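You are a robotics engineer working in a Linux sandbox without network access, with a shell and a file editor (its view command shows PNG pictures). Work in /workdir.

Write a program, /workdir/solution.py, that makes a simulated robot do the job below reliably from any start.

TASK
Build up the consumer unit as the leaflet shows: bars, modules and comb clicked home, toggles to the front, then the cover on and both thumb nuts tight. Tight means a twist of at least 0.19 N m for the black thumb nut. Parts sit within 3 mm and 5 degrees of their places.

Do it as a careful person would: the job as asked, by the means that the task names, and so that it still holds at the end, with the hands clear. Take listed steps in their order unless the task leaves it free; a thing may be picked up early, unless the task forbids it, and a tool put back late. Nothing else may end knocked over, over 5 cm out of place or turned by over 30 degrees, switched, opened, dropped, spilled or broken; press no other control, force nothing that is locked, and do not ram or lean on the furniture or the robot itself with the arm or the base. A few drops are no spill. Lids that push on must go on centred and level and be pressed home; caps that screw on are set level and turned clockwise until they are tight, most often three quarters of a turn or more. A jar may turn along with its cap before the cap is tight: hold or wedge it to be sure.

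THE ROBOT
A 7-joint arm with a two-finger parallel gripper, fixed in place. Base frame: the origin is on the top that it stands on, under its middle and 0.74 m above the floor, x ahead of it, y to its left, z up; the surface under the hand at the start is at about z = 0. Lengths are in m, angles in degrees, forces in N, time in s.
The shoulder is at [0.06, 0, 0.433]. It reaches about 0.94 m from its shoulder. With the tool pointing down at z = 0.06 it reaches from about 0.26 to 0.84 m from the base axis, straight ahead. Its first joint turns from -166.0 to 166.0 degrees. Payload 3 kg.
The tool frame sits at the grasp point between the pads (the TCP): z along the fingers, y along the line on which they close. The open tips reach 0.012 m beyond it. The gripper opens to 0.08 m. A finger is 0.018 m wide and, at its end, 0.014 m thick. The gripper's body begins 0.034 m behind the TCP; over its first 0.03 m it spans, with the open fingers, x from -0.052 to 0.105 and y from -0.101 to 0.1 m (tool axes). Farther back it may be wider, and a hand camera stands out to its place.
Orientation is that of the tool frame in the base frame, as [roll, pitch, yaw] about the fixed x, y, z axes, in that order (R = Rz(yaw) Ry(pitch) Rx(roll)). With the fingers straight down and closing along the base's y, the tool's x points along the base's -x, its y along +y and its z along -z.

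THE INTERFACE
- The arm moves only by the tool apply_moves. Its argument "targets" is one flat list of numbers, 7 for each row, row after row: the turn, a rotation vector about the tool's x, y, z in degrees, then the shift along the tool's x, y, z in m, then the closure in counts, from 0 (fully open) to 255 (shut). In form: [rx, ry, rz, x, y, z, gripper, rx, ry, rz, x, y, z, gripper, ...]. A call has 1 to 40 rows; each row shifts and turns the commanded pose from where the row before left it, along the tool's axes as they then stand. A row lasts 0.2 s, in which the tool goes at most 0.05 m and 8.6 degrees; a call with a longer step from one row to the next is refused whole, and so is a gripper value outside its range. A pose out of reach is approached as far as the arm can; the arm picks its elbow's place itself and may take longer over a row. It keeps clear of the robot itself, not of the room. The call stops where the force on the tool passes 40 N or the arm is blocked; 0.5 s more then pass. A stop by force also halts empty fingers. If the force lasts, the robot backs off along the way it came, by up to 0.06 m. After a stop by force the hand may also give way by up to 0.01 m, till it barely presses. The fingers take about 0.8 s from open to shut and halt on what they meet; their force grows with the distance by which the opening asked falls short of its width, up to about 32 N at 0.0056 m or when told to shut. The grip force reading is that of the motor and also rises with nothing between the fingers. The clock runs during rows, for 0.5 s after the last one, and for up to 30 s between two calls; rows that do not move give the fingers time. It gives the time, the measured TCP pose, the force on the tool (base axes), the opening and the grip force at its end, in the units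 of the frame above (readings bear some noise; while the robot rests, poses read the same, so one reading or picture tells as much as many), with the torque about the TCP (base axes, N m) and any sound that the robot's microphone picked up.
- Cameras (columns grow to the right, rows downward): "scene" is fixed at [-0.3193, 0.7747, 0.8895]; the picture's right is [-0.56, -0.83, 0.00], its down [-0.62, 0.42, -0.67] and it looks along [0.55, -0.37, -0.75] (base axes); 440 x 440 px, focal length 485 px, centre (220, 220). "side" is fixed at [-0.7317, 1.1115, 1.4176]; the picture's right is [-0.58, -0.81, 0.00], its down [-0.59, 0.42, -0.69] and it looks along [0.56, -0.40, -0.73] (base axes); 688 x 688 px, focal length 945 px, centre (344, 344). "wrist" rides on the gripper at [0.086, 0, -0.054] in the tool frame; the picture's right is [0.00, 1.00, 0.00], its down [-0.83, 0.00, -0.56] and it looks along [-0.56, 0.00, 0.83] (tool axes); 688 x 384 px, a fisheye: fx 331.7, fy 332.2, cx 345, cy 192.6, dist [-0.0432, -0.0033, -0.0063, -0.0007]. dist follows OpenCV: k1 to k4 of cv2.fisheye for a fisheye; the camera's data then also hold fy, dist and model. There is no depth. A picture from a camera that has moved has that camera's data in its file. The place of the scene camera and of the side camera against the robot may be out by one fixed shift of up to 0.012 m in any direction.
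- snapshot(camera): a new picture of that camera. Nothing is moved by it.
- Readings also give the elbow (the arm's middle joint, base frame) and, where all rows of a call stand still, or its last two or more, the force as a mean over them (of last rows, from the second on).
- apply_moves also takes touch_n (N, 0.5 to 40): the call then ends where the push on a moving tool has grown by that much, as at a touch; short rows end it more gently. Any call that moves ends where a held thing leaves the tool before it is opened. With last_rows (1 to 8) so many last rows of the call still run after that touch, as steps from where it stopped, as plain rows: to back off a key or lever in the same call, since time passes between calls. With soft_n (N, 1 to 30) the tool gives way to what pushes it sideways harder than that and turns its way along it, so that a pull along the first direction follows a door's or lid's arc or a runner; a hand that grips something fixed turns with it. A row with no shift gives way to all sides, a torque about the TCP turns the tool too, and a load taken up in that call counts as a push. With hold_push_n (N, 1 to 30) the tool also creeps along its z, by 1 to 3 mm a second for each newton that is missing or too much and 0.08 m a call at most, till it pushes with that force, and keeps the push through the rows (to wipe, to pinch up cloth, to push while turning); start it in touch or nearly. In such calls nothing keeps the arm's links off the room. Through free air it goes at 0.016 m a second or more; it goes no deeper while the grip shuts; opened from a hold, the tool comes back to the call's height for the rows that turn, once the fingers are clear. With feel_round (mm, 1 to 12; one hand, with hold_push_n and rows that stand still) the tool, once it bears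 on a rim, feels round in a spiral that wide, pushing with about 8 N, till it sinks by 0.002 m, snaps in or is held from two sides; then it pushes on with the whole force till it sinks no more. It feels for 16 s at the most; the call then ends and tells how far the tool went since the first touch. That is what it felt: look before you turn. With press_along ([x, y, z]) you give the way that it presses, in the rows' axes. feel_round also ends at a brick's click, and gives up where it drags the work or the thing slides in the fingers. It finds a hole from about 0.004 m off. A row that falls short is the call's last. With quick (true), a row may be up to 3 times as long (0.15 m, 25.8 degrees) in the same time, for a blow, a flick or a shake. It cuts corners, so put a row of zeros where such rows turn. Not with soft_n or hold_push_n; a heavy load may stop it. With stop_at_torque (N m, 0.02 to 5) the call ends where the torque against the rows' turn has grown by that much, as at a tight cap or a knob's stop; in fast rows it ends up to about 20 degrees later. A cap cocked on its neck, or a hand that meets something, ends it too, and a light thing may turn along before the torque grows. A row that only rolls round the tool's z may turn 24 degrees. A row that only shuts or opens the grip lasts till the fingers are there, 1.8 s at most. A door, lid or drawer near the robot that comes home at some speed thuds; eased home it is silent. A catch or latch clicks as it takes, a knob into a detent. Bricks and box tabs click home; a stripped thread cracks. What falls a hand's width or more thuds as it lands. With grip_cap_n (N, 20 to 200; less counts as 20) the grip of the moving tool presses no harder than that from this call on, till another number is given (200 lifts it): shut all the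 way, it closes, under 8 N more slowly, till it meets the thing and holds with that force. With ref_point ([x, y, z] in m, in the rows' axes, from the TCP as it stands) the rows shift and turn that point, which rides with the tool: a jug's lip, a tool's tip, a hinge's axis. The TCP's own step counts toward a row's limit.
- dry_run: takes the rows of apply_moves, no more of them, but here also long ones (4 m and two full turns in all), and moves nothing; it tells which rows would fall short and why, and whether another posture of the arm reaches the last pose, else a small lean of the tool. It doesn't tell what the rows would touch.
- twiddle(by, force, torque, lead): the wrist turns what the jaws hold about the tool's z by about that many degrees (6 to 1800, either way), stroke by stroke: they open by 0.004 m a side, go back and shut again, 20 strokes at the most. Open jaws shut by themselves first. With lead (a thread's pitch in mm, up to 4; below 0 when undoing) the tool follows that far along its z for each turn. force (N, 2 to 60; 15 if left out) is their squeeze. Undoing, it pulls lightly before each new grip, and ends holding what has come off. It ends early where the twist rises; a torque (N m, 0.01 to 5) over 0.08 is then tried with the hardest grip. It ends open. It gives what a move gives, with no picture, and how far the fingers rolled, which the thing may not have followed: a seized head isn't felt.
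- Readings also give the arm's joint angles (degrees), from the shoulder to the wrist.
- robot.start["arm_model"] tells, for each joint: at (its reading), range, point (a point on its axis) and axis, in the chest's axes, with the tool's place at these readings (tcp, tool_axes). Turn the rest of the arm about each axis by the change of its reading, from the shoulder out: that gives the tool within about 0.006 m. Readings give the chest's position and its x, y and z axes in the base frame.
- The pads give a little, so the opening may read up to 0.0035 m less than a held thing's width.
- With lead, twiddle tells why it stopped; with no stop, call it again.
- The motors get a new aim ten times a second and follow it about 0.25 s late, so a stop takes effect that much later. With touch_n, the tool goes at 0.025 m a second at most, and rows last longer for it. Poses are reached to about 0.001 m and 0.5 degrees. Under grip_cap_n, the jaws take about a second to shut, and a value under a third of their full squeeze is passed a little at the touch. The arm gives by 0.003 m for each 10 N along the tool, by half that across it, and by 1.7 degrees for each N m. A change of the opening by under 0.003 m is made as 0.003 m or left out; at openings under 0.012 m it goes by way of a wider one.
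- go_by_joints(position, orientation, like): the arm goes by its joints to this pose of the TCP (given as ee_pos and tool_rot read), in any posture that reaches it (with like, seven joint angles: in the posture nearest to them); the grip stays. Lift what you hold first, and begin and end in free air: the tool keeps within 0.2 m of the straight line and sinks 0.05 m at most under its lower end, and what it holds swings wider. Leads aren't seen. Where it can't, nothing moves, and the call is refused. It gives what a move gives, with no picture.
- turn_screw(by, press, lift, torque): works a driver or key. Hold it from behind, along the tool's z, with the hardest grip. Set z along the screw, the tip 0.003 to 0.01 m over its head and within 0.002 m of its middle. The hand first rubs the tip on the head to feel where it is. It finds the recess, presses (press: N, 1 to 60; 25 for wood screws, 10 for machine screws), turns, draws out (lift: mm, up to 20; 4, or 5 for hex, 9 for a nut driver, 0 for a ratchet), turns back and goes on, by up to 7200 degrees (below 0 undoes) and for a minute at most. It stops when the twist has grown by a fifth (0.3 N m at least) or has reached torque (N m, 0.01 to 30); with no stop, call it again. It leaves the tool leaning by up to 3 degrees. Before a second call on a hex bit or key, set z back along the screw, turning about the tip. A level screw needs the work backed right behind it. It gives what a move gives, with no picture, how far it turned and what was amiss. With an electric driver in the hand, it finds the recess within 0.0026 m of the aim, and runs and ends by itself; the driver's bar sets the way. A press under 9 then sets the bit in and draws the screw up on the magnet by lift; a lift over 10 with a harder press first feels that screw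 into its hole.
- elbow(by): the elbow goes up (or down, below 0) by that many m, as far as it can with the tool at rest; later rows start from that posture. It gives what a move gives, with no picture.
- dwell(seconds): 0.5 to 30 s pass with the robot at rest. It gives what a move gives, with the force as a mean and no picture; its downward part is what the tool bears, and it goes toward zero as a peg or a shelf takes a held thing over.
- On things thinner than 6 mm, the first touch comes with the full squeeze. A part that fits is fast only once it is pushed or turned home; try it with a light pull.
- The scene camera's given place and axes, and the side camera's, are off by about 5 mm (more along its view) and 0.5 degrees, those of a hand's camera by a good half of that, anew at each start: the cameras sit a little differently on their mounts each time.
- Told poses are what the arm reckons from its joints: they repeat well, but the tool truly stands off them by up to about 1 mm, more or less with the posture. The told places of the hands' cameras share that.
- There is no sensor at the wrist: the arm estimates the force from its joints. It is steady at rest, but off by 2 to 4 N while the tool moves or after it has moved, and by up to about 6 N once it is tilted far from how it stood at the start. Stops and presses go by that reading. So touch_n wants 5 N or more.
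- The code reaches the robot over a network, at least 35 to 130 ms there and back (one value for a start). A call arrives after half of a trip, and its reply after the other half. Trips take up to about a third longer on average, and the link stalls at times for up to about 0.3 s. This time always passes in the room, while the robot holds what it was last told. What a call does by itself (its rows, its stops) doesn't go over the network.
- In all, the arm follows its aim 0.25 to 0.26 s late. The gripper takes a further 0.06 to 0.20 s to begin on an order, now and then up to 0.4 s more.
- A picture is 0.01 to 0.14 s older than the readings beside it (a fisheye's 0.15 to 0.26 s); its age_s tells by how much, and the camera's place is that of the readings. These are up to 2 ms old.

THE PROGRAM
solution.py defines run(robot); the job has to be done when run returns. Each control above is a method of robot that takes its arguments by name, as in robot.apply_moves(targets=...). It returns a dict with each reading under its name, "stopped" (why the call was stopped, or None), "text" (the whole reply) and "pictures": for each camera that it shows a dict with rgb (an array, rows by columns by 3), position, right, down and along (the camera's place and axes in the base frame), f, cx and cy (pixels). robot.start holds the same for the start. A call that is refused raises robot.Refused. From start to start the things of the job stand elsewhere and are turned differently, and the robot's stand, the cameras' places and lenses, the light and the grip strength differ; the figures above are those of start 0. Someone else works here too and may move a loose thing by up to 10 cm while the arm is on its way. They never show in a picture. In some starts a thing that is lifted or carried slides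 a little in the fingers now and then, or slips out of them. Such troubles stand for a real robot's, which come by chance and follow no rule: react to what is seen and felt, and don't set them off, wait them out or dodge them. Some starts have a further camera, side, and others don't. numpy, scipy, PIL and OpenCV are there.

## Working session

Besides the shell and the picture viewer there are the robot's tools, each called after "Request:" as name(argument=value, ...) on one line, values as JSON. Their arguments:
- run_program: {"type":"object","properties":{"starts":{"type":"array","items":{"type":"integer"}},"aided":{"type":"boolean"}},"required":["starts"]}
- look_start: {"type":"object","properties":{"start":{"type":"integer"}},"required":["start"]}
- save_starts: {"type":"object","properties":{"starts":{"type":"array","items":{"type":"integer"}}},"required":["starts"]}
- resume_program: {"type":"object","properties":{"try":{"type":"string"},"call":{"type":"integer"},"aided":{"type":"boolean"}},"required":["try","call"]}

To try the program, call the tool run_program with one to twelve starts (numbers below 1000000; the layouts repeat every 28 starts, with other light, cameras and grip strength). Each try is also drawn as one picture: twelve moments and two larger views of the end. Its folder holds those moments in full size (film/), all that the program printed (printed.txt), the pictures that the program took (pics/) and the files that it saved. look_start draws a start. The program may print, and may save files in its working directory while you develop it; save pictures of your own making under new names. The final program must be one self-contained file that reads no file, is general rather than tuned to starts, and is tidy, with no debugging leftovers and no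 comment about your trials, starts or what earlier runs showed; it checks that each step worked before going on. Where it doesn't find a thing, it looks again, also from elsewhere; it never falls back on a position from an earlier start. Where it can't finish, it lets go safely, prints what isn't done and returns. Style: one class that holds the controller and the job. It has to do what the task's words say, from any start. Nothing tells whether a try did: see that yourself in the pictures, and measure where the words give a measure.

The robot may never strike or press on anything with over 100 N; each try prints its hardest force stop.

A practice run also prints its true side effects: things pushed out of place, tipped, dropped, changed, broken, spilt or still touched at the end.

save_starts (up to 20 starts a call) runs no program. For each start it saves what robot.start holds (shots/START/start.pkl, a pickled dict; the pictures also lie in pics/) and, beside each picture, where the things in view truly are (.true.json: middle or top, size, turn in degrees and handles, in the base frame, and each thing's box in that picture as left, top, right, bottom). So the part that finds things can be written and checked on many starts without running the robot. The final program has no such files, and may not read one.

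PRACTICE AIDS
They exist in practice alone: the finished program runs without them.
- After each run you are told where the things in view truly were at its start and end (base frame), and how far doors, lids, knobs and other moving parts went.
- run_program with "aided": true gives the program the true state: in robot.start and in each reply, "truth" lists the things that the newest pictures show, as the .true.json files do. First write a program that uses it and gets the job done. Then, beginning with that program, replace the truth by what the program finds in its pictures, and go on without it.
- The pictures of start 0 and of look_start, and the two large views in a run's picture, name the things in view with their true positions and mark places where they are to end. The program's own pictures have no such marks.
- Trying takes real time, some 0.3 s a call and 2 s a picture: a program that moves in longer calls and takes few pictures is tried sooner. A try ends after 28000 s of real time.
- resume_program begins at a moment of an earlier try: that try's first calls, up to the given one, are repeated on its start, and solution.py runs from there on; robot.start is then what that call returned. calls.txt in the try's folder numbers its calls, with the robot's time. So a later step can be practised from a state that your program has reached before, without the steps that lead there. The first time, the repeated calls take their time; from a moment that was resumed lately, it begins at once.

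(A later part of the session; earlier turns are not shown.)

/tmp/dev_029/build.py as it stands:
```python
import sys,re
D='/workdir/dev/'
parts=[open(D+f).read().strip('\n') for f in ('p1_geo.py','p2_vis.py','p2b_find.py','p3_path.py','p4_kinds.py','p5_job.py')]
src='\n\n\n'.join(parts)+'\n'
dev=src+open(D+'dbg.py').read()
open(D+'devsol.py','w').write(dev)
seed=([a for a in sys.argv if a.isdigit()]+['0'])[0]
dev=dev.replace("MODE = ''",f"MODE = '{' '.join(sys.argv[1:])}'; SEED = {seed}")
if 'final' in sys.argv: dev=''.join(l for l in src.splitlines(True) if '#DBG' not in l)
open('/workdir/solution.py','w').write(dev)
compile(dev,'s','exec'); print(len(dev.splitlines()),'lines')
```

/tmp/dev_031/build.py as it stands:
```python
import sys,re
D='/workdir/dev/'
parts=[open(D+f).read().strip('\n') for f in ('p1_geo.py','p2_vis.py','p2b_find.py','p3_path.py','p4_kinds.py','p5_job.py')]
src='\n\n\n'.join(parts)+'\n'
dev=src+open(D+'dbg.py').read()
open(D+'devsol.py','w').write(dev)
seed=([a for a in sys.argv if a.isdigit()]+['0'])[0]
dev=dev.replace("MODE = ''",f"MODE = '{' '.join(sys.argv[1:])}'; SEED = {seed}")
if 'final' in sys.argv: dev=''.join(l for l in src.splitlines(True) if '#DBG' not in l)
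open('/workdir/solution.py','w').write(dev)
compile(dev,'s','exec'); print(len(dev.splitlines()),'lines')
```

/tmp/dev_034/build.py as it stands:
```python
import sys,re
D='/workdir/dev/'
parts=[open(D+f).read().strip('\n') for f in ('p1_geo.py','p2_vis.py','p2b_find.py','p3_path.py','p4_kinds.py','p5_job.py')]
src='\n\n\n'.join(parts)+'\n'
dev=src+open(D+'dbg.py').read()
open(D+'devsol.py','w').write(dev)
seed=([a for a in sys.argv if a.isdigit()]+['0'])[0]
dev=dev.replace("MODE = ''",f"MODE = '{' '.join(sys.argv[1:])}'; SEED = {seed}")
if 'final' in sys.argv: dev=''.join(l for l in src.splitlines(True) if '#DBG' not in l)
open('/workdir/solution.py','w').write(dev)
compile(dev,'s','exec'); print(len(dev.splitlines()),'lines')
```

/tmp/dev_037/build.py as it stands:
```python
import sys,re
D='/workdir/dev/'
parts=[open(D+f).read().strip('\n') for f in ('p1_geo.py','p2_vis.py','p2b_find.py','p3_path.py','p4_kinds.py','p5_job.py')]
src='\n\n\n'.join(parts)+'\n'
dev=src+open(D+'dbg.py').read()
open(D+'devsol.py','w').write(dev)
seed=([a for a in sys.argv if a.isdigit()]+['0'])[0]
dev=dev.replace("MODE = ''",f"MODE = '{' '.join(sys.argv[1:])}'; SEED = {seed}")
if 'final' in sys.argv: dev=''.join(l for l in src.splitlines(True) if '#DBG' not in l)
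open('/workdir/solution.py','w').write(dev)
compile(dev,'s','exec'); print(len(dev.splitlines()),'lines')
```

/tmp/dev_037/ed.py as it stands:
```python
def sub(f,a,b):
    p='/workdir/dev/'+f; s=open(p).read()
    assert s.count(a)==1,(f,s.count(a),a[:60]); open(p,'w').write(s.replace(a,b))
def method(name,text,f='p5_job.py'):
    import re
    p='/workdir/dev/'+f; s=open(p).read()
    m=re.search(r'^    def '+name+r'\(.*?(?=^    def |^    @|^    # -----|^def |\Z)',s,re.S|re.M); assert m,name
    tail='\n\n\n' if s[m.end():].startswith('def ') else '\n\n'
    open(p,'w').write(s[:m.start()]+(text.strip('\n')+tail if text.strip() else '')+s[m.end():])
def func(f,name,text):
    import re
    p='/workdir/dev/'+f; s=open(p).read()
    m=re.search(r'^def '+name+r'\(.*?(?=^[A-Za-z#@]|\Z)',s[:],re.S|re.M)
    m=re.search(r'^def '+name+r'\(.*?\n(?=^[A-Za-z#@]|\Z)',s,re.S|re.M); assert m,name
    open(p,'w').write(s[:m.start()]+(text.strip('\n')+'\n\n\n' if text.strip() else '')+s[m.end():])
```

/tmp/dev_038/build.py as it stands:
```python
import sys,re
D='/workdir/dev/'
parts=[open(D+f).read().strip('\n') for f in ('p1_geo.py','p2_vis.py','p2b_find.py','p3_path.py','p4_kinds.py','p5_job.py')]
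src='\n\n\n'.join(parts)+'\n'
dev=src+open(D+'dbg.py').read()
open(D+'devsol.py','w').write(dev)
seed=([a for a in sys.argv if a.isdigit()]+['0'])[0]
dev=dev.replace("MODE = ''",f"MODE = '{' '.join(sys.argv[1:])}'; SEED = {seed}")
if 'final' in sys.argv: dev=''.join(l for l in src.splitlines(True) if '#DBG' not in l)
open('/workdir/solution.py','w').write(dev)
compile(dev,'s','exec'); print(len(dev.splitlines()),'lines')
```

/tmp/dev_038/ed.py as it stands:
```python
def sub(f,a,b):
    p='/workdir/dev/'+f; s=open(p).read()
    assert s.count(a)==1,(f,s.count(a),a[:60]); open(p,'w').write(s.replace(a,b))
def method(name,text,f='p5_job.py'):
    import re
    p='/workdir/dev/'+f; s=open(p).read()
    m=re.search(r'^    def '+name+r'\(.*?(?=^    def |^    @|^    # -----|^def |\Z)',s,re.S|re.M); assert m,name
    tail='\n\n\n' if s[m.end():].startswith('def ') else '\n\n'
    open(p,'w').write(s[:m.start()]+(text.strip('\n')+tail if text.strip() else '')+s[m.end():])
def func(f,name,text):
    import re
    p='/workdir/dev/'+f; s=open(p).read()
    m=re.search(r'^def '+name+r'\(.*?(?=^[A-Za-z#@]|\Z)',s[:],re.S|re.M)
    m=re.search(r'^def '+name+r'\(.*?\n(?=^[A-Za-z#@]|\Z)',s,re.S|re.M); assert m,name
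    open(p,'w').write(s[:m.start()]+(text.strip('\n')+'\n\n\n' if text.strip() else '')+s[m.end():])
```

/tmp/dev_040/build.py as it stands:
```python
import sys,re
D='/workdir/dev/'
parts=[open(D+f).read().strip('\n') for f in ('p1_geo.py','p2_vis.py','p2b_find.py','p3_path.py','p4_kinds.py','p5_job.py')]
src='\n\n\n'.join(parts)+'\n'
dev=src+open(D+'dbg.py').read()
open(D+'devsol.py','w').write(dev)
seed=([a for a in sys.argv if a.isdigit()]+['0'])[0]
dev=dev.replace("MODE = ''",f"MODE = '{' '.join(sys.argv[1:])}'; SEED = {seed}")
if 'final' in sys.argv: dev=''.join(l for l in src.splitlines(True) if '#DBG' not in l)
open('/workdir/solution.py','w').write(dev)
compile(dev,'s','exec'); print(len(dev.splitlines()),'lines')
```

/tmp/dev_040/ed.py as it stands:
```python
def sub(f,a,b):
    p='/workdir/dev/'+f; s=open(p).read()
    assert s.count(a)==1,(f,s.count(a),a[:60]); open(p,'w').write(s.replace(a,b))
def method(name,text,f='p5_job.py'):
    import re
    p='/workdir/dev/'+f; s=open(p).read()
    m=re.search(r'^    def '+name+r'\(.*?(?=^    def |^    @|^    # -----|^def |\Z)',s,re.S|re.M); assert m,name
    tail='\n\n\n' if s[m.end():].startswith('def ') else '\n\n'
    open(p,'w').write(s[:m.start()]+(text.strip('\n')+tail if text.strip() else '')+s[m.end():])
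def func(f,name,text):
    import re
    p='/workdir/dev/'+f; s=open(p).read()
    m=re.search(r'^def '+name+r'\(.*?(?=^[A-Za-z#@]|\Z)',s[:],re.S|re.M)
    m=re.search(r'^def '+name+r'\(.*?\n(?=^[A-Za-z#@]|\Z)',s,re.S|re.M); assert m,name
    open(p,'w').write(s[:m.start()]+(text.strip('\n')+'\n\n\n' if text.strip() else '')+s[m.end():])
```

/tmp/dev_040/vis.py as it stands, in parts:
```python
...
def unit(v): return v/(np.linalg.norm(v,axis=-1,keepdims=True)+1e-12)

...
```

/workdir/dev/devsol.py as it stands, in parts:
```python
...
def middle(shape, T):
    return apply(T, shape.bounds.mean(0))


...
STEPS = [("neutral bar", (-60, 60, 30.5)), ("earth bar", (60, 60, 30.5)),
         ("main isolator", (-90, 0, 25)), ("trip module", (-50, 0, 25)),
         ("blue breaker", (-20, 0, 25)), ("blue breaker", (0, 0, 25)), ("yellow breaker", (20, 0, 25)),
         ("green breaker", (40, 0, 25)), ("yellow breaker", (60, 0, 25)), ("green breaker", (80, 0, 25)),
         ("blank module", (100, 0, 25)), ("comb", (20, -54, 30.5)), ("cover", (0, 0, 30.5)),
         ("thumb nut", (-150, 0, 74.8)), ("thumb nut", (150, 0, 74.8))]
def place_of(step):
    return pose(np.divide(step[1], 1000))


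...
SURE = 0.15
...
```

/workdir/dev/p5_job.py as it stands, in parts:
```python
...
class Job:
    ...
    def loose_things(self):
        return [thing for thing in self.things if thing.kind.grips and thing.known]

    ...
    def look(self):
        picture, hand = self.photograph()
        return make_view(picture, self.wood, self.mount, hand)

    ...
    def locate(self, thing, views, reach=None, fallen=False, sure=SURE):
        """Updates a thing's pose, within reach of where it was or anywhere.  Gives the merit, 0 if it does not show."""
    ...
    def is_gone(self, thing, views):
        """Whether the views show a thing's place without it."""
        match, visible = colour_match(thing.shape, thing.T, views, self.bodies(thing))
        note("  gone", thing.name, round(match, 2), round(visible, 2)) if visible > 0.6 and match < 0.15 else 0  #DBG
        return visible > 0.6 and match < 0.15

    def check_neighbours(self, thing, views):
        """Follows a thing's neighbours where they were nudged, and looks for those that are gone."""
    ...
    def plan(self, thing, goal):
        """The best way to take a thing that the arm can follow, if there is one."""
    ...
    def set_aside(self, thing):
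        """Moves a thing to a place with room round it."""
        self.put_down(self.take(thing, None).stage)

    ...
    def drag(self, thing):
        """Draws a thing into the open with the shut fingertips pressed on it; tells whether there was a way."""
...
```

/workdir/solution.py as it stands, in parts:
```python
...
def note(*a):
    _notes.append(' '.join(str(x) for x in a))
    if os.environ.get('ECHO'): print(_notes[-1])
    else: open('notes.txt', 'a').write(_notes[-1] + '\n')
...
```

```bash
cd /workdir && python3 - <<'E'
exec(open('dev/ed.py').read())
method('review','''
    def review(self, thing):
        """Takes a close look at a thing and its neighbours; tells whether it is still there."""
        view, place = self.look(), middle(thing.shape, thing.T)
        if thing.views:
            merit = not self.is_gone(thing, [view]) and self.locate(thing, [view] + thing.views, 0.06, fallen=True)
            leeway = 0.015
        else:
            merit = self.locate(thing, [view], 0.06)
            leeway = np.inf if merit > 2 * SURE else 0.003  # a weak match can only confirm the known place
        there = merit and norm(middle(thing.shape, thing.T) - place) < leeway
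        if there:
            self.check_neighbours(thing, [view])
        return there
''')
method('bring_out_nuts','''
    def bring_out_nuts(self):
        """Sets aside the nuts that could not be taken from above with the cover on."""
        cover = self.cover
        for nut in [thing for thing in self.loose_things() if thing.name == "thumb nut"]:
            on_table, cover.T = cover.T, self.unit.T @ place_of(STEPS[-3])
            later = self.plan(nut, place_of(STEPS[-1]))
            cover.T, self.in_doubt = on_table, nut
            if (later is None or later.seat is None) and self.plan(nut, None):
                self.set_aside(nut)
            elif later is None and not self.drag(nut):
                raise RuntimeError("the cover would shut a thumb nut in")
''')
E
python3 dev/build.py
```

```text
1933 lines
```

Request:
run_program(starts=[23819,25219,26619,28019])

```text
start 23819: the program ran to its end; ended at 1199 s after 526 calls; force stops 1, the hardest at 46 N; side effects: none; picture: runs/051_start23819/film.png
truly, at the start (base frame, m): consumer unit middle [0.325, 0.295, 0.045], turned -88.0 degrees; white front cover middle [0.339, -0.102, 0.031], turned 9.0 degrees; main isolator middle [0.353, 0.543, 0.037], turned -83.0 degrees; trip module middle [0.348, 0.619, 0.037], turned -79.0 degrees; blue breaker middle [0.108, 0.441, 0.037], turned -102.0 degrees; blue breaker middle [0.194, 0.683, 0.037], turned -92.0 degrees; yellow breaker middle [0.219, 0.559, 0.037], turned -108.0 degrees; green breaker middle [0.165, 0.622, 0.037], turned -74.0 degrees; yellow breaker middle [0.232, 0.733, 0.037], turned -71.0 degrees; green breaker middle [0.481, 0.667, 0.037], turned -112.0 degrees; blank module middle [0.395, 0.739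, 0.033], turned -72.0 degrees; blue neutral bar middle [0.137, 0.357, 0.013], turned -83.0 degrees; green earth bar middle [0.182, 0.381, 0.013], turned -95.0 degrees; orange busbar comb middle [0.174, 0.209, 0.02], turned -88.0 degrees; black thumb nut middle [0.158, 0.075, 0.008], turned -120.0 degrees; black thumb nut middle [0.459, 0.073, 0.008], turned -81.0 degrees
truly, at the end (base frame, m): consumer unit middle [0.324, 0.294, 0.045], turned -88.0 degrees; white front cover middle [0.324, 0.294, 0.062], turned 92.0 degrees; main isolator middle [0.321, 0.385, 0.062], turned -88.0 degrees; trip module middle [0.322, 0.345, 0.062], turned -88.0 degrees; blue breaker middle [0.324, 0.314, 0.062], turned -88.0 degrees; blue breaker middle [0.325, 0.294, 0.062], turned -88.0 degrees; yellow breaker middle [0.325, 0.274, 0.062], turned -88.0 degrees; green breaker middle [0.326, 0.254, 0.062], turned -88.0 degrees; yellow breaker middle [0.326, 0.234, 0.062], turned -88.0 degrees; green breaker middle [0.327, 0.214, 0.062], turned -88.0 degrees; blank module middle [0.328, 0.194, 0.058], turned -88.0 degrees; blue neutral bar middle [0.382, 0.356, 0.043], turned -88.0 degrees; green earth bar middle [0.386, 0.236, 0.043], turned -88.0 degrees; orange busbar comb middle [0.278, 0.273, 0.05], turned -88.0 degrees; black thumb nut middle [0.329, 0.144, 0.083], turned -76.0 degrees; black thumb nut middle [0.319, 0.444, 0.083], turned -105.0 degrees
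The consumer unit is built up.
time 1198.8 calls 526 cpu 131 MB 341

start 25219: the program ran to its end; ended at 1374 s after 584 calls; force stops 0; side effects: none; picture: runs/051_start25219/film.png
truly, at the start (base frame, m): consumer unit middle [0.325, 0.295, 0.045], turned -88.0 degrees; white front cover middle [0.339, -0.102, 0.031], turned 9.0 degrees; main isolator middle [0.353, 0.543, 0.037], turned -83.0 degrees; trip module middle [0.348, 0.619, 0.037], turned -79.0 degrees; blue breaker middle [0.108, 0.441, 0.037], turned -102.0 degrees; blue breaker middle [0.194, 0.684, 0.037], turned -92.0 degrees; yellow breaker middle [0.219, 0.559, 0.037], turned -108.0 degrees; green breaker middle [0.165, 0.622, 0.037], turned -74.0 degrees; yellow breaker middle [0.232, 0.733, 0.037], turned -71.0 degrees; green breaker middle [0.481, 0.667, 0.037], turned -112.0 degrees; blank module middle [0.394, 0.739, 0.033], turned -71.0 degrees; blue neutral bar middle [0.137, 0.357, 0.013], turned -83.0 degrees; green earth bar middle [0.182, 0.381, 0.013], turned -95.0 degrees; orange busbar comb middle [0.174, 0.209, 0.02], turned -88.0 degrees; black thumb nut middle [0.158, 0.075, 0.008], turned -120.0 degrees; black thumb nut middle [0.459, 0.073, 0.008], turned -81.0 degrees
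truly, at the end (base frame, m): consumer unit middle [0.323, 0.295, 0.045], turned -88.0 degrees; white front cover middle [0.324, 0.296, 0.062], turned 92.0 degrees; main isolator middle [0.32, 0.385, 0.062], turned -88.0 degrees; trip module middle [0.322, 0.345, 0.062], turned -88.0 degrees; blue breaker middle [0.323, 0.315, 0.062], turned -88.0 degrees; blue breaker middle [0.324, 0.295, 0.062], turned -88.0 degrees; yellow breaker middle [0.324, 0.275, 0.062], turned -88.0 degrees; green breaker middle [0.325, 0.255, 0.062], turned -88.0 degrees; yellow breaker middle [0.325, 0.235, 0.062], turned -88.0 degrees; green breaker middle [0.326, 0.215, 0.062], turned -88.0 degrees; blank module middle [0.327, 0.195, 0.058], turned -88.0 degrees; blue neutral bar middle [0.381, 0.357, 0.043], turned -88.0 degrees; green earth bar middle [0.385, 0.237, 0.043], turned -88.0 degrees; orange busbar comb middle [0.277, 0.273, 0.05], turned -88.0 degrees; black thumb nut middle [0.328, 0.145, 0.083], turned -71.0 degrees; black thumb nut middle [0.319, 0.445, 0.083], turned -110.0 degrees
Setback: the green breaker is no longer in the hand.
Setback: the green breaker is no longer in the hand.
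The consumer unit is built up.
time 1373.5 calls 584 cpu 233 MB 363

start 26619: the program ran to its end; ended at 1222 s after 517 calls; force stops 0; side effects: none; picture: runs/051_start26619/film.png
truly, at the start (base frame, m): consumer unit middle [0.325, 0.295, 0.045], turned -88.0 degrees; white front cover middle [0.339, -0.102, 0.031], turned 9.0 degrees; main isolator middle [0.353, 0.543, 0.037], turned -83.0 degrees; trip module middle [0.348, 0.619, 0.037], turned -79.0 degrees; blue breaker middle [0.108, 0.441, 0.037], turned -102.0 degrees; blue breaker middle [0.194, 0.684, 0.037], turned -92.0 degrees; yellow breaker middle [0.219, 0.559, 0.037], turned -108.0 degrees; green breaker middle [0.165, 0.622, 0.037], turned -74.0 degrees; yellow breaker middle [0.232, 0.733, 0.037], turned -71.0 degrees; green breaker middle [0.481, 0.667, 0.037], turned -112.0 degrees; blank module middle [0.394, 0.739, 0.033], turned -71.0 degrees; blue neutral bar middle [0.137, 0.357, 0.013], turned -83.0 degrees; green earth bar middle [0.182, 0.381, 0.013], turned -95.0 degrees; orange busbar comb middle [0.174, 0.209, 0.02], turned -88.0 degrees; black thumb nut middle [0.158, 0.075, 0.008], turned -120.0 degrees; black thumb nut middle [0.459, 0.073, 0.008], turned -81.0 degrees
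truly, at the end (base frame, m): consumer unit middle [0.324, 0.295, 0.045], turned -88.0 degrees; white front cover middle [0.324, 0.295, 0.062], turned 92.0 degrees; main isolator middle [0.321, 0.385, 0.062], turned -88.0 degrees; trip module middle [0.322, 0.345, 0.062], turned -88.0 degrees; blue breaker middle [0.324, 0.315, 0.062], turned -88.0 degrees; blue breaker middle [0.324, 0.295, 0.062], turned -88.0 degrees; yellow breaker middle [0.325, 0.275, 0.062], turned -88.0 degrees; green breaker middle [0.326, 0.255, 0.062], turned -88.0 degrees; yellow breaker middle [0.327, 0.235, 0.062], turned -88.0 degrees; green breaker middle [0.327, 0.215, 0.062], turned -88.0 degrees; blank module middle [0.328, 0.195, 0.058], turned -88.0 degrees; blue neutral bar middle [0.382, 0.357, 0.043], turned -88.0 degrees; green earth bar middle [0.386, 0.237, 0.043], turned -88.0 degrees; orange busbar comb middle [0.278, 0.273, 0.05], turned -88.0 degrees; black thumb nut middle [0.329, 0.145, 0.083], turned -73.0 degrees; black thumb nut middle [0.319, 0.445, 0.083], turned -112.0 degrees
Setback: the comb is no longer in the hand.
The consumer unit is built up.
time 1221.7 calls 517 cpu 162 MB 364

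start 28019: the program ran to its end; ended at 1159 s after 507 calls; force stops 0; side effects: none; picture: runs/051_start28019/film.png
truly, at the start (base frame, m): consumer unit middle [0.325, 0.295, 0.045], turned -88.0 degrees; white front cover middle [0.339, -0.102, 0.031], turned 9.0 degrees; main isolator middle [0.353, 0.543, 0.037], turned -83.0 degrees; trip module middle [0.348, 0.619, 0.037], turned -79.0 degrees; blue breaker middle [0.108, 0.441, 0.037], turned -102.0 degrees; blue breaker middle [0.194, 0.684, 0.037], turned -92.0 degrees; yellow breaker middle [0.219, 0.559, 0.037], turned -108.0 degrees; green breaker middle [0.165, 0.622, 0.037], turned -74.0 degrees; yellow breaker middle [0.232, 0.733, 0.037], turned -71.0 degrees; green breaker middle [0.481, 0.667, 0.037], turned -112.0 degrees; blank module middle [0.394, 0.739, 0.033], turned -71.0 degrees; blue neutral bar middle [0.137, 0.357, 0.013], turned -83.0 degrees; green earth bar middle [0.182, 0.381, 0.013], turned -95.0 degrees; orange busbar comb middle [0.174, 0.209, 0.02], turned -88.0 degrees; black thumb nut middle [0.158, 0.075, 0.008], turned -120.0 degrees; black thumb nut middle [0.459, 0.073, 0.008], turned -81.0 degrees
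truly, at the end (base frame, m): consumer unit middle [0.323, 0.294, 0.045], turned -88.0 degrees; white front cover middle [0.324, 0.294, 0.062], turned 92.0 degrees; main isolator middle [0.32, 0.385, 0.062], turned -88.0 degrees; trip module middle [0.322, 0.345, 0.062], turned -88.0 degrees; blue breaker middle [0.323, 0.315, 0.062], turned -88.0 degrees; blue breaker middle [0.324, 0.294, 0.062], turned -88.0 degrees; yellow breaker middle [0.325, 0.275, 0.062], turned -88.0 degrees; green breaker middle [0.325, 0.255, 0.062], turned -88.0 degrees; yellow breaker middle [0.326, 0.235, 0.062], turned -88.0 degrees; green breaker middle [0.327, 0.215, 0.062], turned -88.0 degrees; blank module middle [0.327, 0.195, 0.058], turned -88.0 degrees; blue neutral bar middle [0.381, 0.357, 0.043], turned -88.0 degrees; green earth bar middle [0.385, 0.237, 0.043], turned -88.0 degrees; orange busbar comb middle [0.278, 0.273, 0.05], turned -88.0 degrees; black thumb nut middle [0.329, 0.145, 0.083], turned -74.0 degrees; black thumb nut middle [0.318, 0.444, 0.083], turned -96.0 degrees
The consumer unit is built up.
time 1158.8 calls 507 cpu 129 MB 342
```

```bash
cd /workdir && python3 dev/build.py final && cp solution.py /tmp/final_052.py && rm -rf /tmp/dev_052 && cp -r dev /tmp/dev_052 && awk 'length>120' solution.py | wc -l; grep -c "note(\|#DBG\|checkpoint\|open(\|pickle\|truth" solution.py; python3 -m py_compile solution.py && diff /tmp/final_040.py solution.py
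```

```text
1795 lines
0
0
1144,1145c1144,1147
<                     if fallen and thing.kind.grips:
<                         quality *= self.credit(thing, T, others) * min(1, 2 * visible) * (1 if level else 0.9)
---
>                     if thing.kind.grips:
>                         quality *= min(1, 2 * visible)
>                     if thing.kind.grips and fallen:
>                         quality *= self.credit(thing, T, others) * (1 if level else 0.9)
1261,1262c1263,1264
<             there = (not self.is_gone(thing, [view]) and self.locate(thing, [view] + thing.views, 0.06, fallen=True)
<                      and norm(middle(thing.shape, thing.T) - place) < 0.015)
---
>             merit = not self.is_gone(thing, [view]) and self.locate(thing, [view] + thing.views, 0.06, fallen=True)
>             leeway = 0.015
1264c1266,1268
<             there = self.locate(thing, [view], 0.06, sure=2 * SURE)
---
>             merit = self.locate(thing, [view], 0.06)
>             leeway = np.inf if merit > 2 * SURE else 0.003  # a weak match can only confirm the known place
>         there = merit and norm(middle(thing.shape, thing.T) - place) < leeway
1427c1431,1432
<         plan, self.in_doubt = self.approach(thing, goal), thing
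---
>         self.in_doubt = thing
>         plan = self.approach(thing, goal)
1541c1546
<             cover.T = on_table
---
>             cover.T, self.in_doubt = on_table, nut
1543a1549,1550
>             elif later is None and not self.drag(nut):
>                 raise RuntimeError("the cover would shut a thumb nut in")
1761c1768
<                     if name == "cover" and attempt < 3:
---
>                     if name == "cover" and attempt < ATTEMPTS / 2:
```

Request:
run_program(starts=[30802,31230,31661,32078,32509])

```text
start 30802: the program ran to its end; ended at 1168 s after 518 calls; force stops 0; side effects: none; picture: runs/052_start30802/film.png
truly, at the start (base frame, m): consumer unit middle [0.452, -0.044, 0.045], turned -142.0 degrees; white front cover middle [0.157, -0.266, 0.031], turned -42.0 degrees; main isolator middle [0.624, 0.117, 0.037], turned -131.0 degrees; trip module middle [0.734, 0.049, 0.037], turned -136.0 degrees; blue breaker middle [0.552, 0.192, 0.037], turned -145.0 degrees; blue breaker middle [0.536, 0.358, 0.037], turned -145.0 degrees; yellow breaker middle [0.603, 0.215, 0.037], turned -139.0 degrees; green breaker middle [0.459, 0.275, 0.037], turned -121.0 degrees; yellow breaker middle [0.627, 0.284, 0.037], turned -112.0 degrees; green breaker middle [0.718, 0.224, 0.037], turned -140.0 degrees; blank module middle [0.842, 0.172, 0.033], turned -141.0 degrees; blue neutral bar middle [0.384, 0.222, 0.013], turned -162.0 degrees; green earth bar middle [0.27, 0.071, 0.013], turned -135.0 degrees; orange busbar comb middle [0.267, 0.001, 0.02], turned -131.0 degrees; black thumb nut middle [0.178, -0.074, 0.008], turned -133.0 degrees; black thumb nut middle [0.299, -0.237, 0.008], turned -131.0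 degrees
truly, at the end (base frame, m): consumer unit middle [0.45, -0.046, 0.045], turned -142.0 degrees; white front cover middle [0.451, -0.046, 0.062], turned 38.0 degrees; main isolator middle [0.521, 0.01, 0.062], turned -142.0 degrees; trip module middle [0.49, -0.015, 0.062], turned -142.0 degrees; blue breaker middle [0.466, -0.034, 0.062], turned -142.0 degrees; blue breaker middle [0.45, -0.046, 0.062], turned -142.0 degrees; yellow breaker middle [0.434, -0.059, 0.062], turned -142.0 degrees; green breaker middle [0.419, -0.071, 0.062], turned -142.0 degrees; yellow breaker middle [0.403, -0.083, 0.062], turned -142.0 degrees; green breaker middle [0.387, -0.095, 0.062], turned -142.0 degrees; blank module middle [0.371, -0.108, 0.058], turned -142.0 degrees; blue neutral bar middle [0.534, -0.056, 0.043], turned -142.0 degrees; green earth bar middle [0.439, -0.13, 0.043], turned -142.0 degrees; orange busbar comb middle [0.406, -0.021, 0.05], turned -142.0 degrees; black thumb nut middle [0.568, 0.046, 0.083], turned 110.0 degrees; black thumb nut middle [0.331, -0.138, 0.083], turned -147.0 degrees
The consumer unit is built up.

start 31230: the program ran to its end; ended at 1358 s after 577 calls; force stops 2, the hardest at 40 N; side effects: none; picture: runs/052_start31230/film.png
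truly, at the start (base frame, m): consumer unit middle [0.458, 0.091, 0.045], turned -135.0 degrees; white front cover middle [0.262, -0.244, 0.031], turned -31.0 degrees; main isolator middle [0.673, 0.225, 0.037], turned -116.0 degrees; trip module middle [0.721, 0.294, 0.037], turned -137.0 degrees; blue breaker middle [0.537, 0.345, 0.037], turned -119.0 degrees; blue breaker middle [0.662, 0.436, 0.037], turned -139.0 degrees; yellow breaker middle [0.588, 0.376, 0.037], turned -131.0 degrees; green breaker middle [0.516, 0.458, 0.037], turned -105.0 degrees; yellow breaker middle [0.615, 0.538, 0.037], turned -160.0 degrees; green breaker middle [0.774, 0.312, 0.037], turned -133.0 degrees; blank module middle [0.749, 0.434, 0.033], turned -111.0 degrees; blue neutral bar middle [0.39, 0.346, 0.013], turned -125.0 degrees; green earth bar middle [0.401, 0.28, 0.013], turned -131.0 degrees; orange busbar comb middle [0.216, 0.133, 0.02], turned -139.0 degrees; black thumb nut middle [0.181, 0.03, 0.008], turned -132.0 degrees; black thumb nut middle [0.264, -0.025, 0.008], turned -137.0 degrees
truly, at the end (base frame, m): consumer unit middle [0.457, 0.093, 0.045], turned -136.0 degrees; white front cover middle [0.457, 0.092, 0.062], turned 44.0 degrees; main isolator middle [0.522, 0.156, 0.062], turned -136.0 degrees; trip module middle [0.493, 0.128, 0.062], turned -136.0 degrees; blue breaker middle [0.472, 0.106, 0.062], turned -136.0 degrees; blue breaker middle [0.457, 0.092, 0.062], turned -136.0 degrees; yellow breaker middle [0.443, 0.078, 0.062], turned -136.0 degrees; green breaker middle [0.429, 0.064, 0.062], turned -136.0 degrees; yellow breaker middle [0.414, 0.051, 0.062], turned -136.0 degrees; green breaker middle [0.4, 0.037, 0.062], turned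 -136.0 degrees; blank module middle [0.386, 0.023, 0.058], turned -136.0 degrees; blue neutral bar middle [0.542, 0.092, 0.043], turned -136.0 degrees; green earth bar middle [0.456, 0.008, 0.043], turned -136.0 degrees; orange busbar comb middle [0.41, 0.112, 0.05], turned -136.0 degrees; black thumb nut middle [0.564, 0.198, 0.083], turned -110.0 degrees; black thumb nut middle [0.349, -0.012, 0.083], turned 176.0 degrees
The consumer unit is built up.

start 31661: the program ran to its end; ended at 1319 s after 550 calls; force stops 0; side effects: none; picture: runs/052_start31661/film.png
truly, at the start (base frame, m): consumer unit middle [0.472, -0.042, 0.045], turned -137.0 degrees; white front cover middle [0.195, -0.283, 0.031], turned -44.0 degrees; main isolator middle [0.652, 0.098, 0.037], turned -140.0 degrees; trip module middle [0.679, 0.189, 0.037], turned -122.0 degrees; blue breaker middle [0.552, 0.19, 0.037], turned -135.0 degrees; blue breaker middle [0.667, 0.298, 0.037], turned -129.0 degrees; yellow breaker middle [0.576, 0.239, 0.037], turned -133.0 degrees; green breaker middle [0.575, 0.311, 0.037], turned -121.0 degrees; yellow breaker middle [0.791, 0.304, 0.037], turned -117.0 degrees; green breaker middle [0.793, 0.148, 0.037], turned -122.0 degrees; blank module middle [0.768, 0.246, 0.033], turned -147.0 degrees; blue neutral bar middle [0.326, 0.184, 0.013], turned -128.0 degrees; green earth bar middle [0.416, 0.146, 0.013], turned -141.0 degrees; orange busbar comb middle [0.209, 0.015, 0.02], turned -111.0 degrees; black thumb nut middle [0.182, -0.103, 0.008], turned -115.0 degrees; black thumb nut middle [0.31, -0.207, 0.008], turned -104.0 degrees
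truly, at the end (base frame, m): consumer unit middle [0.472, -0.042, 0.045], turned -137.0 degrees; white front cover middle [0.472, -0.042, 0.062], turned 43.0 degrees; main isolator middle [0.538, 0.02, 0.062], turned -137.0 degrees; trip module middle [0.508, -0.007, 0.062], turned -136.0 degrees; blue breaker middle [0.487, -0.028, 0.062], turned -137.0 degrees; blue breaker middle [0.472, -0.042, 0.062], turned -137.0 degrees; yellow breaker middle [0.457, -0.056, 0.062], turned -137.0 degrees; green breaker middle [0.443, -0.069, 0.062], turned -137.0 degrees; yellow breaker middle [0.428, -0.083, 0.062], turned -137.0 degrees; green breaker middle [0.414, -0.097, 0.062], turned -137.0 degrees; blank module middle [0.399, -0.11, 0.058], turned -137.0 degrees; blue neutral bar middle [0.556, -0.044, 0.043], turned -137.0 degrees; green earth bar middle [0.469, -0.126, 0.043], turned -137.0 degrees; orange busbar comb middle [0.425, -0.021, 0.05], turned -137.0 degrees; black thumb nut middle [0.362, -0.144, 0.083], turned 139.0 degrees; black thumb nut middle [0.581, 0.061, 0.083], turned -118.0 degrees
Setback: the fingers closed to 0 mm on the thumb nut.
The consumer unit is built up.

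start 32078: the program ran to its end; ended at 1298 s after 551 calls; force stops 0; side effects: none; picture: runs/052_start32078/film.png
truly, at the start (base frame, m): consumer unit middle [0.358, 0.277, 0.045], turned -90.0 degrees; white front cover middle [0.319, -0.108, 0.031], turned 1.0 degrees; main isolator middle [0.376, 0.529, 0.037], turned -99.0 degrees; trip module middle [0.361, 0.606, 0.037], turned -84.0 degrees; blue breaker middle [0.264, 0.51, 0.037], turned -104.0 degrees; blue breaker middle [0.138, 0.622, 0.037], turned -101.0 degrees; yellow breaker middle [0.135, 0.554, 0.037], turned -74.0 degrees; green breaker middle [0.243, 0.612, 0.037], turned -68.0 degrees; yellow breaker middle [0.196, 0.698, 0.037], turned -122.0 degrees; green breaker middle [0.303, 0.668, 0.037], turned -100.0 degrees; blank module middle [0.445, 0.726, 0.033], turned -112.0 degrees; blue neutral bar middle [0.125, 0.33, 0.013], turned -126.0 degrees; green earth bar middle [0.232, 0.417, 0.013], turned -87.0 degrees; orange busbar comb middle [0.213, 0.212, 0.02], turned -91.0 degrees; black thumb nut middle [0.191, 0.062, 0.008], turned -100.0 degrees; black thumb nut middle [0.386, 0.033, 0.008], turned -73.0 degrees
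truly, at the end (base frame, m): consumer unit middle [0.357, 0.274, 0.045], turned -91.0 degrees; white front cover middle [0.358, 0.275, 0.062], turned 89.0 degrees; main isolator middle [0.358, 0.364, 0.062], turned -90.0 degrees; trip module middle [0.358, 0.324, 0.062], turned -91.0 degrees; blue breaker middle [0.358, 0.294, 0.062], turned -91.0 degrees; blue breaker middle [0.358, 0.274, 0.062], turned -91.0 degrees; yellow breaker middle [0.357, 0.254, 0.062], turned -91.0 degrees; green breaker middle [0.357, 0.234, 0.062], turned -91.0 degrees; yellow breaker middle [0.357, 0.214, 0.062], turned -91.0 degrees; green breaker middle [0.357, 0.194, 0.062], turned -91.0 degrees; blank module middle [0.356, 0.174, 0.058], turned -91.0 degrees; blue neutral bar middle [0.418, 0.333, 0.043], turned -91.0 degrees; green earth bar middle [0.416, 0.213, 0.043], turned 89.0 degrees; orange busbar comb middle [0.31, 0.254, 0.05], turned -91.0 degrees; black thumb nut middle [0.359, 0.424, 0.083], turned 176.0 degrees; black thumb nut middle [0.355, 0.124, 0.083], turned -75.0 degrees
The consumer unit is built up.

start 32509: the program ran to its end; ended at 1114 s after 463 calls; force stops 0; side effects: none; picture: runs/052_start32509/film.png
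truly, at the start (base frame, m): consumer unit middle [0.458, -0.035, 0.045], turned -130.0 degrees; white front cover middle [0.198, -0.304, 0.031], turned -42.0 degrees; main isolator middle [0.687, 0.079, 0.037], turned -134.0 degrees; trip module middle [0.682, 0.192, 0.037], turned -131.0 degrees; blue breaker middle [0.563, 0.186, 0.037], turned -137.0 degrees; blue breaker middle [0.471, 0.299, 0.037], turned -102.0 degrees; yellow breaker middle [0.598, 0.208, 0.037], turned -136.0 degrees; green breaker middle [0.586, 0.329, 0.037], turned -139.0 degrees; yellow breaker middle [0.652, 0.389, 0.037], turned -102.0 degrees; green breaker middle [0.701, 0.247, 0.037], turned -131.0 degrees; blank module middle [0.852, 0.148, 0.033], turned -130.0 degrees; blue neutral bar middle [0.405, 0.191, 0.013], turned -131.0 degrees; green earth bar middle [0.372, 0.108, 0.013], turned -135.0 degrees; orange busbar comb middle [0.28, 0.012, 0.02], turned -149.0 degrees; black thumb nut middle [0.208, -0.116, 0.008], turned -150.0 degrees; black thumb nut middle [0.261, -0.173, 0.008], turned -135.0 degrees
truly, at the end (base frame, m): consumer unit middle [0.457, -0.035, 0.045], turned -130.0 degrees; white front cover middle [0.458, -0.036, 0.062], turned 50.0 degrees; main isolator middle [0.516, 0.034, 0.062], turned -130.0 degrees; trip module middle [0.49, 0.003, 0.062], turned -130.0 degrees; blue breaker middle [0.471, -0.02, 0.062], turned -130.0 degrees; blue breaker middle [0.458, -0.036, 0.062], turned -130.0 degrees; yellow breaker middle [0.445, -0.051, 0.062], turned -130.0 degrees; green breaker middle [0.432, -0.066, 0.062], turned -130.0 degrees; yellow breaker middle [0.419, -0.082, 0.062], turned -130.0 degrees; green breaker middle [0.406, -0.097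, 0.062], turned -130.0 degrees; blank module middle [0.393, -0.112, 0.058], turned -130.0 degrees; blue neutral bar middle [0.542, -0.028, 0.043], turned -130.0 degrees; green earth bar middle [0.465, -0.12, 0.043], turned -130.0 degrees; orange busbar comb middle [0.409, -0.021, 0.05], turned -130.0 degrees; black thumb nut middle [0.554, 0.079, 0.083], turned -151.0 degrees; black thumb nut middle [0.361, -0.15, 0.083], turned -118.0 degrees
The consumer unit is built up.
```

```bash
cd /workdir && grep -B6 -A10 "closed to 0 mm" runs/044_start7005/notes.txt | grep -v "pic \|call " | cut -c1-150
```

```text
== ('thumb nut', (150, 0, 74.8)) 0 926.1 [26.2, 32.3, 26.8, 127.1, -31.9, 26.8, -50.3]
  plan thumb nut -0.31 [ 0.34  8.68  0.01 66.32 -0.   -0.  ] 0.041 seat [ 0.  0. 20.] [ 0.  0. 20.]
  search thumb nut [(0.56, (394, 51, 0, -3), 0, 0), (0.06, (324, 120, 0, -102), 0, 0), (0.06, (388, 120, 0, -92), 0, 0)]
  plan thumb nut -1.31 [ 0.34  8.7   0.01 66.3  -0.   -0.  ] 0.041 seat [ 0.  0. 20.] [ 0.  0. 20.]
SETBACK the fingers closed to 0 mm on the thumb nut
== ('thumb nut', (150, 0, 74.8)) 1 941.3 [11.8, 42.2, -6.1, 153.1, -15.4, -15.7, -52.9]
  search unit [(0.65, (363, 295, 0, -90), 0, 0), (0.57, (363, 295, 0, -90), 0, 0), (0.56, (363, 295, 0, -90), 0, 0)]
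  search thumb nut [(0.56, (457, 0, 0, -153), 0, 0), (0.47, (457, 0, 16, 5), 180, 2), (0.46, (457, -1, -1, -140), 2, 3)]
  plan thumb nut -0.36 [ 0.4  -0.01  0.01 45.01 -0.   -0.  ] 0.041 seat [ 0.  0. 20.] [ 0.  0. 20.]
  search thumb nut [(0.55, (456, 0, 0, -37), 0, 0), (0.46, (457, 0, -1, -23), 2, 3), (0.45, (456, 0, -1, 53), 3, 3)]
```

Request:
run_program(starts=[33003,34511,35708,36917,38144])

```text
start 33003: the program ran to its end; ended at 1481 s after 608 calls; force stops 0; side effects: none; picture: runs/053_start33003/film.png
truly, at the start (base frame, m): consumer unit middle [0.325, 0.295, 0.045], turned -88.0 degrees; white front cover middle [0.339, -0.102, 0.031], turned 9.0 degrees; main isolator middle [0.353, 0.543, 0.037], turned -83.0 degrees; trip module middle [0.348, 0.619, 0.037], turned -79.0 degrees; blue breaker middle [0.108, 0.441, 0.037], turned -102.0 degrees; blue breaker middle [0.194, 0.684, 0.037], turned -92.0 degrees; yellow breaker middle [0.219, 0.559, 0.037], turned -108.0 degrees; green breaker middle [0.165, 0.622, 0.037], turned -74.0 degrees; yellow breaker middle [0.232, 0.733, 0.037], turned -71.0 degrees; green breaker middle [0.481, 0.667, 0.037], turned -112.0 degrees; blank module middle [0.394, 0.739, 0.033], turned -71.0 degrees; blue neutral bar middle [0.137, 0.357, 0.013], turned -83.0 degrees; green earth bar middle [0.182, 0.381, 0.013], turned -95.0 degrees; orange busbar comb middle [0.174, 0.209, 0.02], turned -88.0 degrees; black thumb nut middle [0.158, 0.075, 0.008], turned -120.0 degrees; black thumb nut middle [0.459, 0.073, 0.008], turned -81.0 degrees
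truly, at the end (base frame, m): consumer unit middle [0.326, 0.29, 0.045], turned -88.0 degrees; white front cover middle [0.326, 0.29, 0.062], turned 92.0 degrees; main isolator middle [0.323, 0.38, 0.062], turned -88.0 degrees; trip module middle [0.324, 0.341, 0.062], turned -88.0 degrees; blue breaker middle [0.326, 0.31, 0.062], turned -88.0 degrees; blue breaker middle [0.326, 0.29, 0.062], turned -88.0 degrees; yellow breaker middle [0.327, 0.27, 0.062], turned -88.0 degrees; green breaker middle [0.327, 0.25, 0.062], turned -88.0 degrees; yellow breaker middle [0.328, 0.23, 0.062], turned -88.0 degrees; green breaker middle [0.328, 0.21, 0.062], turned -88.0 degrees; blank module middle [0.329, 0.19, 0.058], turned -88.0 degrees; blue neutral bar middle [0.384, 0.352, 0.043], turned -88.0 degrees; green earth bar middle [0.387, 0.232, 0.043], turned -88.0 degrees; orange busbar comb middle [0.28, 0.269, 0.05], turned -88.0 degrees; black thumb nut middle [0.33, 0.14, 0.083], turned -75.0 degrees; black thumb nut middle [0.321, 0.44, 0.083], turned -99.0 degrees
Setback: the blue breaker is no longer in the hand.
Setback: the green breaker is no longer in the hand.
The consumer unit is built up.

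start 34511: the program ran to its end; ended at 1197 s after 508 calls; force stops 0; side effects: none; picture: runs/053_start34511/film.png
truly, at the start (base frame, m): consumer unit middle [0.44, -0.046, 0.045], turned -136.0 degrees; white front cover middle [0.225, -0.343, 0.031], turned -43.0 degrees; main isolator middle [0.622, 0.115, 0.037], turned -112.0 degrees; trip module middle [0.751, 0.104, 0.037], turned -153.0 degrees; blue breaker middle [0.529, 0.222, 0.037], turned -132.0 degrees; blue breaker middle [0.632, 0.319, 0.037], turned -139.0 degrees; yellow breaker middle [0.546, 0.275, 0.037], turned -135.0 degrees; green breaker middle [0.66, 0.195, 0.037], turned -135.0 degrees; yellow breaker middle [0.789, 0.308, 0.037], turned -151.0 degrees; green breaker middle [0.727, 0.217, 0.037], turned -124.0 degrees; blank module middle [0.768, 0.24, 0.033], turned -131.0 degrees; blue neutral bar middle [0.285, 0.153, 0.013], turned -164.0 degrees; green earth bar middle [0.386, 0.12, 0.013], turned -155.0 degrees; orange busbar comb middle [0.205, -0.008, 0.02], turned -153.0 degrees; black thumb nut middle [0.196, -0.13, 0.008], turned -114.0 degrees; black thumb nut middle [0.324, -0.247, 0.008], turned -130.0 degrees
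truly, at the end (base frame, m): consumer unit middle [0.439, -0.045, 0.045], turned -136.0 degrees; white front cover middle [0.44, -0.045, 0.062], turned 44.0 degrees; main isolator middle [0.504, 0.017, 0.062], turned -136.0 degrees; trip module middle [0.475, -0.01, 0.062], turned -136.0 degrees; blue breaker middle [0.454, -0.032, 0.062], turned -136.0 degrees; blue breaker middle [0.439, -0.046, 0.062], turned -136.0 degrees; yellow breaker middle [0.425, -0.06, 0.062], turned -136.0 degrees; green breaker middle [0.41, -0.073, 0.062], turned -136.0 degrees; yellow breaker middle [0.396, -0.087, 0.062], turned -136.0 degrees; green breaker middle [0.381, -0.101, 0.062], turned -136.0 degrees; blank module middle [0.367, -0.115, 0.058], turned -136.0 degrees; blue neutral bar middle [0.524, -0.047, 0.043], turned -136.0 degrees; green earth bar middle [0.437, -0.13, 0.043], turned -136.0 degrees; orange busbar comb middle [0.392, -0.025, 0.05], turned -136.0 degrees; black thumb nut middle [0.33, -0.149, 0.083], turned -111.0 degrees; black thumb nut middle [0.547, 0.058, 0.083], turned 70.0 degrees
The consumer unit is built up.

start 35708: the program ran to its end; ended at 1305 s after 539 calls; force stops 0; side effects: none; picture: runs/053_start35708/film.png
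truly, at the start (base frame, m): consumer unit middle [0.472, -0.038, 0.045], turned -133.0 degrees; white front cover middle [0.182, -0.304, 0.031], turned -50.0 degrees; main isolator middle [0.657, 0.106, 0.037], turned -127.0 degrees; trip module middle [0.746, 0.103, 0.037], turned -132.0 degrees; blue breaker middle [0.494, 0.246, 0.037], turned -155.0 degrees; blue breaker middle [0.511, 0.311, 0.037], turned -140.0 degrees; yellow breaker middle [0.589, 0.238, 0.037], turned -136.0 degrees; green breaker middle [0.628, 0.298, 0.037], turned -113.0 degrees; yellow breaker middle [0.684, 0.183, 0.037], turned -139.0 degrees; green breaker middle [0.752, 0.195, 0.037], turned -146.0 degrees; blank module middle [0.727, 0.333, 0.033], turned -115.0 degrees; blue neutral bar middle [0.387, 0.222, 0.013], turned -157.0 degrees; green earth bar middle [0.372, 0.131, 0.013], turned -140.0 degrees; orange busbar comb middle [0.274, 0.029, 0.02], turned -114.0 degrees; black thumb nut middle [0.267, -0.178, 0.008], turned -172.0 degrees; black thumb nut middle [0.343, -0.221, 0.008], turned -121.0 degrees
truly, at the end (base frame, m): consumer unit middle [0.471, -0.038, 0.045], turned -132.0 degrees; white front cover middle [0.47, -0.039, 0.062], turned 48.0 degrees; main isolator middle [0.531, 0.029, 0.062], turned -132.0 degrees; trip module middle [0.504, 0.0, 0.062], turned -132.0 degrees; blue breaker middle [0.471, -0.038, 0.062], turned -132.0 degrees; blue breaker middle [0.484, -0.023, 0.062], turned -132.0 degrees; yellow breaker middle [0.458, -0.053, 0.062], turned -132.0 degrees; green breaker middle [0.444, -0.068, 0.062], turned -132.0 degrees; yellow breaker middle [0.431, -0.082, 0.062], turned -132.0 degrees; green breaker middle [0.417, -0.097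, 0.062], turned -132.0 degrees; blank module middle [0.404, -0.112, 0.058], turned -132.0 degrees; blue neutral bar middle [0.555, -0.033, 0.043], turned -132.0 degrees; green earth bar middle [0.475, -0.122, 0.043], turned -132.0 degrees; orange busbar comb middle [0.423, -0.021, 0.05], turned -132.0 degrees; black thumb nut middle [0.37, -0.149, 0.083], turned -159.0 degrees; black thumb nut middle [0.571, 0.074, 0.083], turned -119.0 degrees
Setback: the earth bar is no longer in the hand.
The consumer unit is built up.

start 36917: the program ran to its end; ended at 1384 s after 550 calls; force stops 0; side effects: none; picture: runs/053_start36917/film.png
truly, at the start (base frame, m): consumer unit middle [0.339, 0.304, 0.045], turned -87.0 degrees; white front cover middle [0.359, -0.083, 0.031], turned 13.0 degrees; main isolator middle [0.376, 0.531, 0.037], turned -92.0 degrees; trip module middle [0.4, 0.599, 0.037], turned -92.0 degrees; blue breaker middle [0.215, 0.535, 0.037], turned -93.0 degrees; blue breaker middle [0.237, 0.671, 0.037], turned -94.0 degrees; yellow breaker middle [0.109, 0.529, 0.037], turned -114.0 degrees; green breaker middle [0.211, 0.607, 0.037], turned -94.0 degrees; yellow breaker middle [0.202, 0.734, 0.037], turned -119.0 degrees; green breaker middle [0.384, 0.666, 0.037], turned -97.0 degrees; blank module middle [0.366, 0.715, 0.033], turned -78.0 degrees; blue neutral bar middle [0.178, 0.424, 0.013], turned -52.0 degrees; green earth bar middle [0.145, 0.289, 0.013], turned -98.0 degrees; orange busbar comb middle [0.195, 0.162, 0.02], turned -91.0 degrees; black thumb nut middle [0.284, 0.078, 0.008], turned -97.0 degrees; black thumb nut middle [0.351, 0.08, 0.008], turned -54.0 degrees
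truly, at the end (base frame, m): consumer unit middle [0.34, 0.304, 0.045], turned -87.0 degrees; white front cover middle [0.341, 0.305, 0.062], turned 93.0 degrees; main isolator middle [0.336, 0.394, 0.062], turned -87.0 degrees; trip module middle [0.337, 0.354, 0.062], turned -87.0 degrees; blue breaker middle [0.339, 0.324, 0.062], turned -87.0 degrees; blue breaker middle [0.34, 0.304, 0.062], turned -87.0 degrees; yellow breaker middle [0.341, 0.284, 0.062], turned -87.0 degrees; green breaker middle [0.342, 0.264, 0.062], turned -87.0 degrees; yellow breaker middle [0.343, 0.244, 0.062], turned -87.0 degrees; green breaker middle [0.344, 0.224, 0.062], turned -87.0 degrees; blank module middle [0.345, 0.204, 0.058], turned -87.0 degrees; blue neutral bar middle [0.397, 0.367, 0.043], turned -87.0 degrees; green earth bar middle [0.402, 0.247, 0.043], turned 93.0 degrees; orange busbar comb middle [0.294, 0.282, 0.05], turned -88.0 degrees; black thumb nut middle [0.346, 0.154, 0.083], turned -128.0 degrees; black thumb nut middle [0.333, 0.454, 0.083], turned -81.0 degrees
The consumer unit is built up.

start 38144: the program ran to its end; ended at 1615 s after 657 calls; force stops 0; side effects: none; picture: runs/053_start38144/film.png
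truly, at the start (base frame, m): consumer unit middle [0.472, -0.038, 0.045], turned -133.0 degrees; white front cover middle [0.182, -0.304, 0.031], turned -50.0 degrees; main isolator middle [0.657, 0.106, 0.037], turned -127.0 degrees; trip module middle [0.746, 0.103, 0.037], turned -132.0 degrees; blue breaker middle [0.494, 0.246, 0.037], turned -155.0 degrees; blue breaker middle [0.512, 0.311, 0.037], turned -140.0 degrees; yellow breaker middle [0.589, 0.238, 0.037], turned -136.0 degrees; green breaker middle [0.628, 0.298, 0.037], turned -113.0 degrees; yellow breaker middle [0.684, 0.183, 0.037], turned -139.0 degrees; green breaker middle [0.752, 0.194, 0.037], turned -146.0 degrees; blank module middle [0.727, 0.333, 0.033], turned -115.0 degrees; blue neutral bar middle [0.387, 0.222, 0.013], turned -157.0 degrees; green earth bar middle [0.372, 0.131, 0.013], turned -140.0 degrees; orange busbar comb middle [0.274, 0.029, 0.02], turned -114.0 degrees; black thumb nut middle [0.267, -0.178, 0.008], turned -172.0 degrees; black thumb nut middle [0.343, -0.221, 0.008], turned -121.0 degrees
truly, at the end (base frame, m): consumer unit middle [0.472, -0.038, 0.045], turned -133.0 degrees; white front cover middle [0.473, -0.039, 0.062], turned 48.0 degrees; main isolator middle [0.533, 0.028, 0.062], turned -132.0 degrees; trip module middle [0.506, -0.001, 0.062], turned -132.0 degrees; blue breaker middle [0.472, -0.038, 0.062], turned -133.0 degrees; blue breaker middle [0.486, -0.024, 0.062], turned -133.0 degrees; yellow breaker middle [0.459, -0.053, 0.062], turned -133.0 degrees; green breaker middle [0.445, -0.068, 0.062], turned -133.0 degrees; yellow breaker middle [0.432, -0.083, 0.062], turned -133.0 degrees; green breaker middle [0.418, -0.097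, 0.062], turned -133.0 degrees; blank module middle [0.405, -0.112, 0.058], turned -133.0 degrees; blue neutral bar middle [0.557, -0.034, 0.043], turned -132.0 degrees; green earth bar middle [0.476, -0.123, 0.043], turned -133.0 degrees; orange busbar comb middle [0.424, -0.021, 0.05], turned -133.0 degrees; black thumb nut middle [0.371, -0.149, 0.083], turned -159.0 degrees; black thumb nut middle [0.573, 0.072, 0.083], turned -98.0 degrees
Setback: the neutral bar is no longer in the hand.
Setback: the fingers closed to 0 mm on the earth bar.
Setback: the green breaker is no longer in the hand.
Setback: the green breaker is no longer in the hand.
Setback: the blank module is no longer in the hand.
The consumer unit is built up.
```

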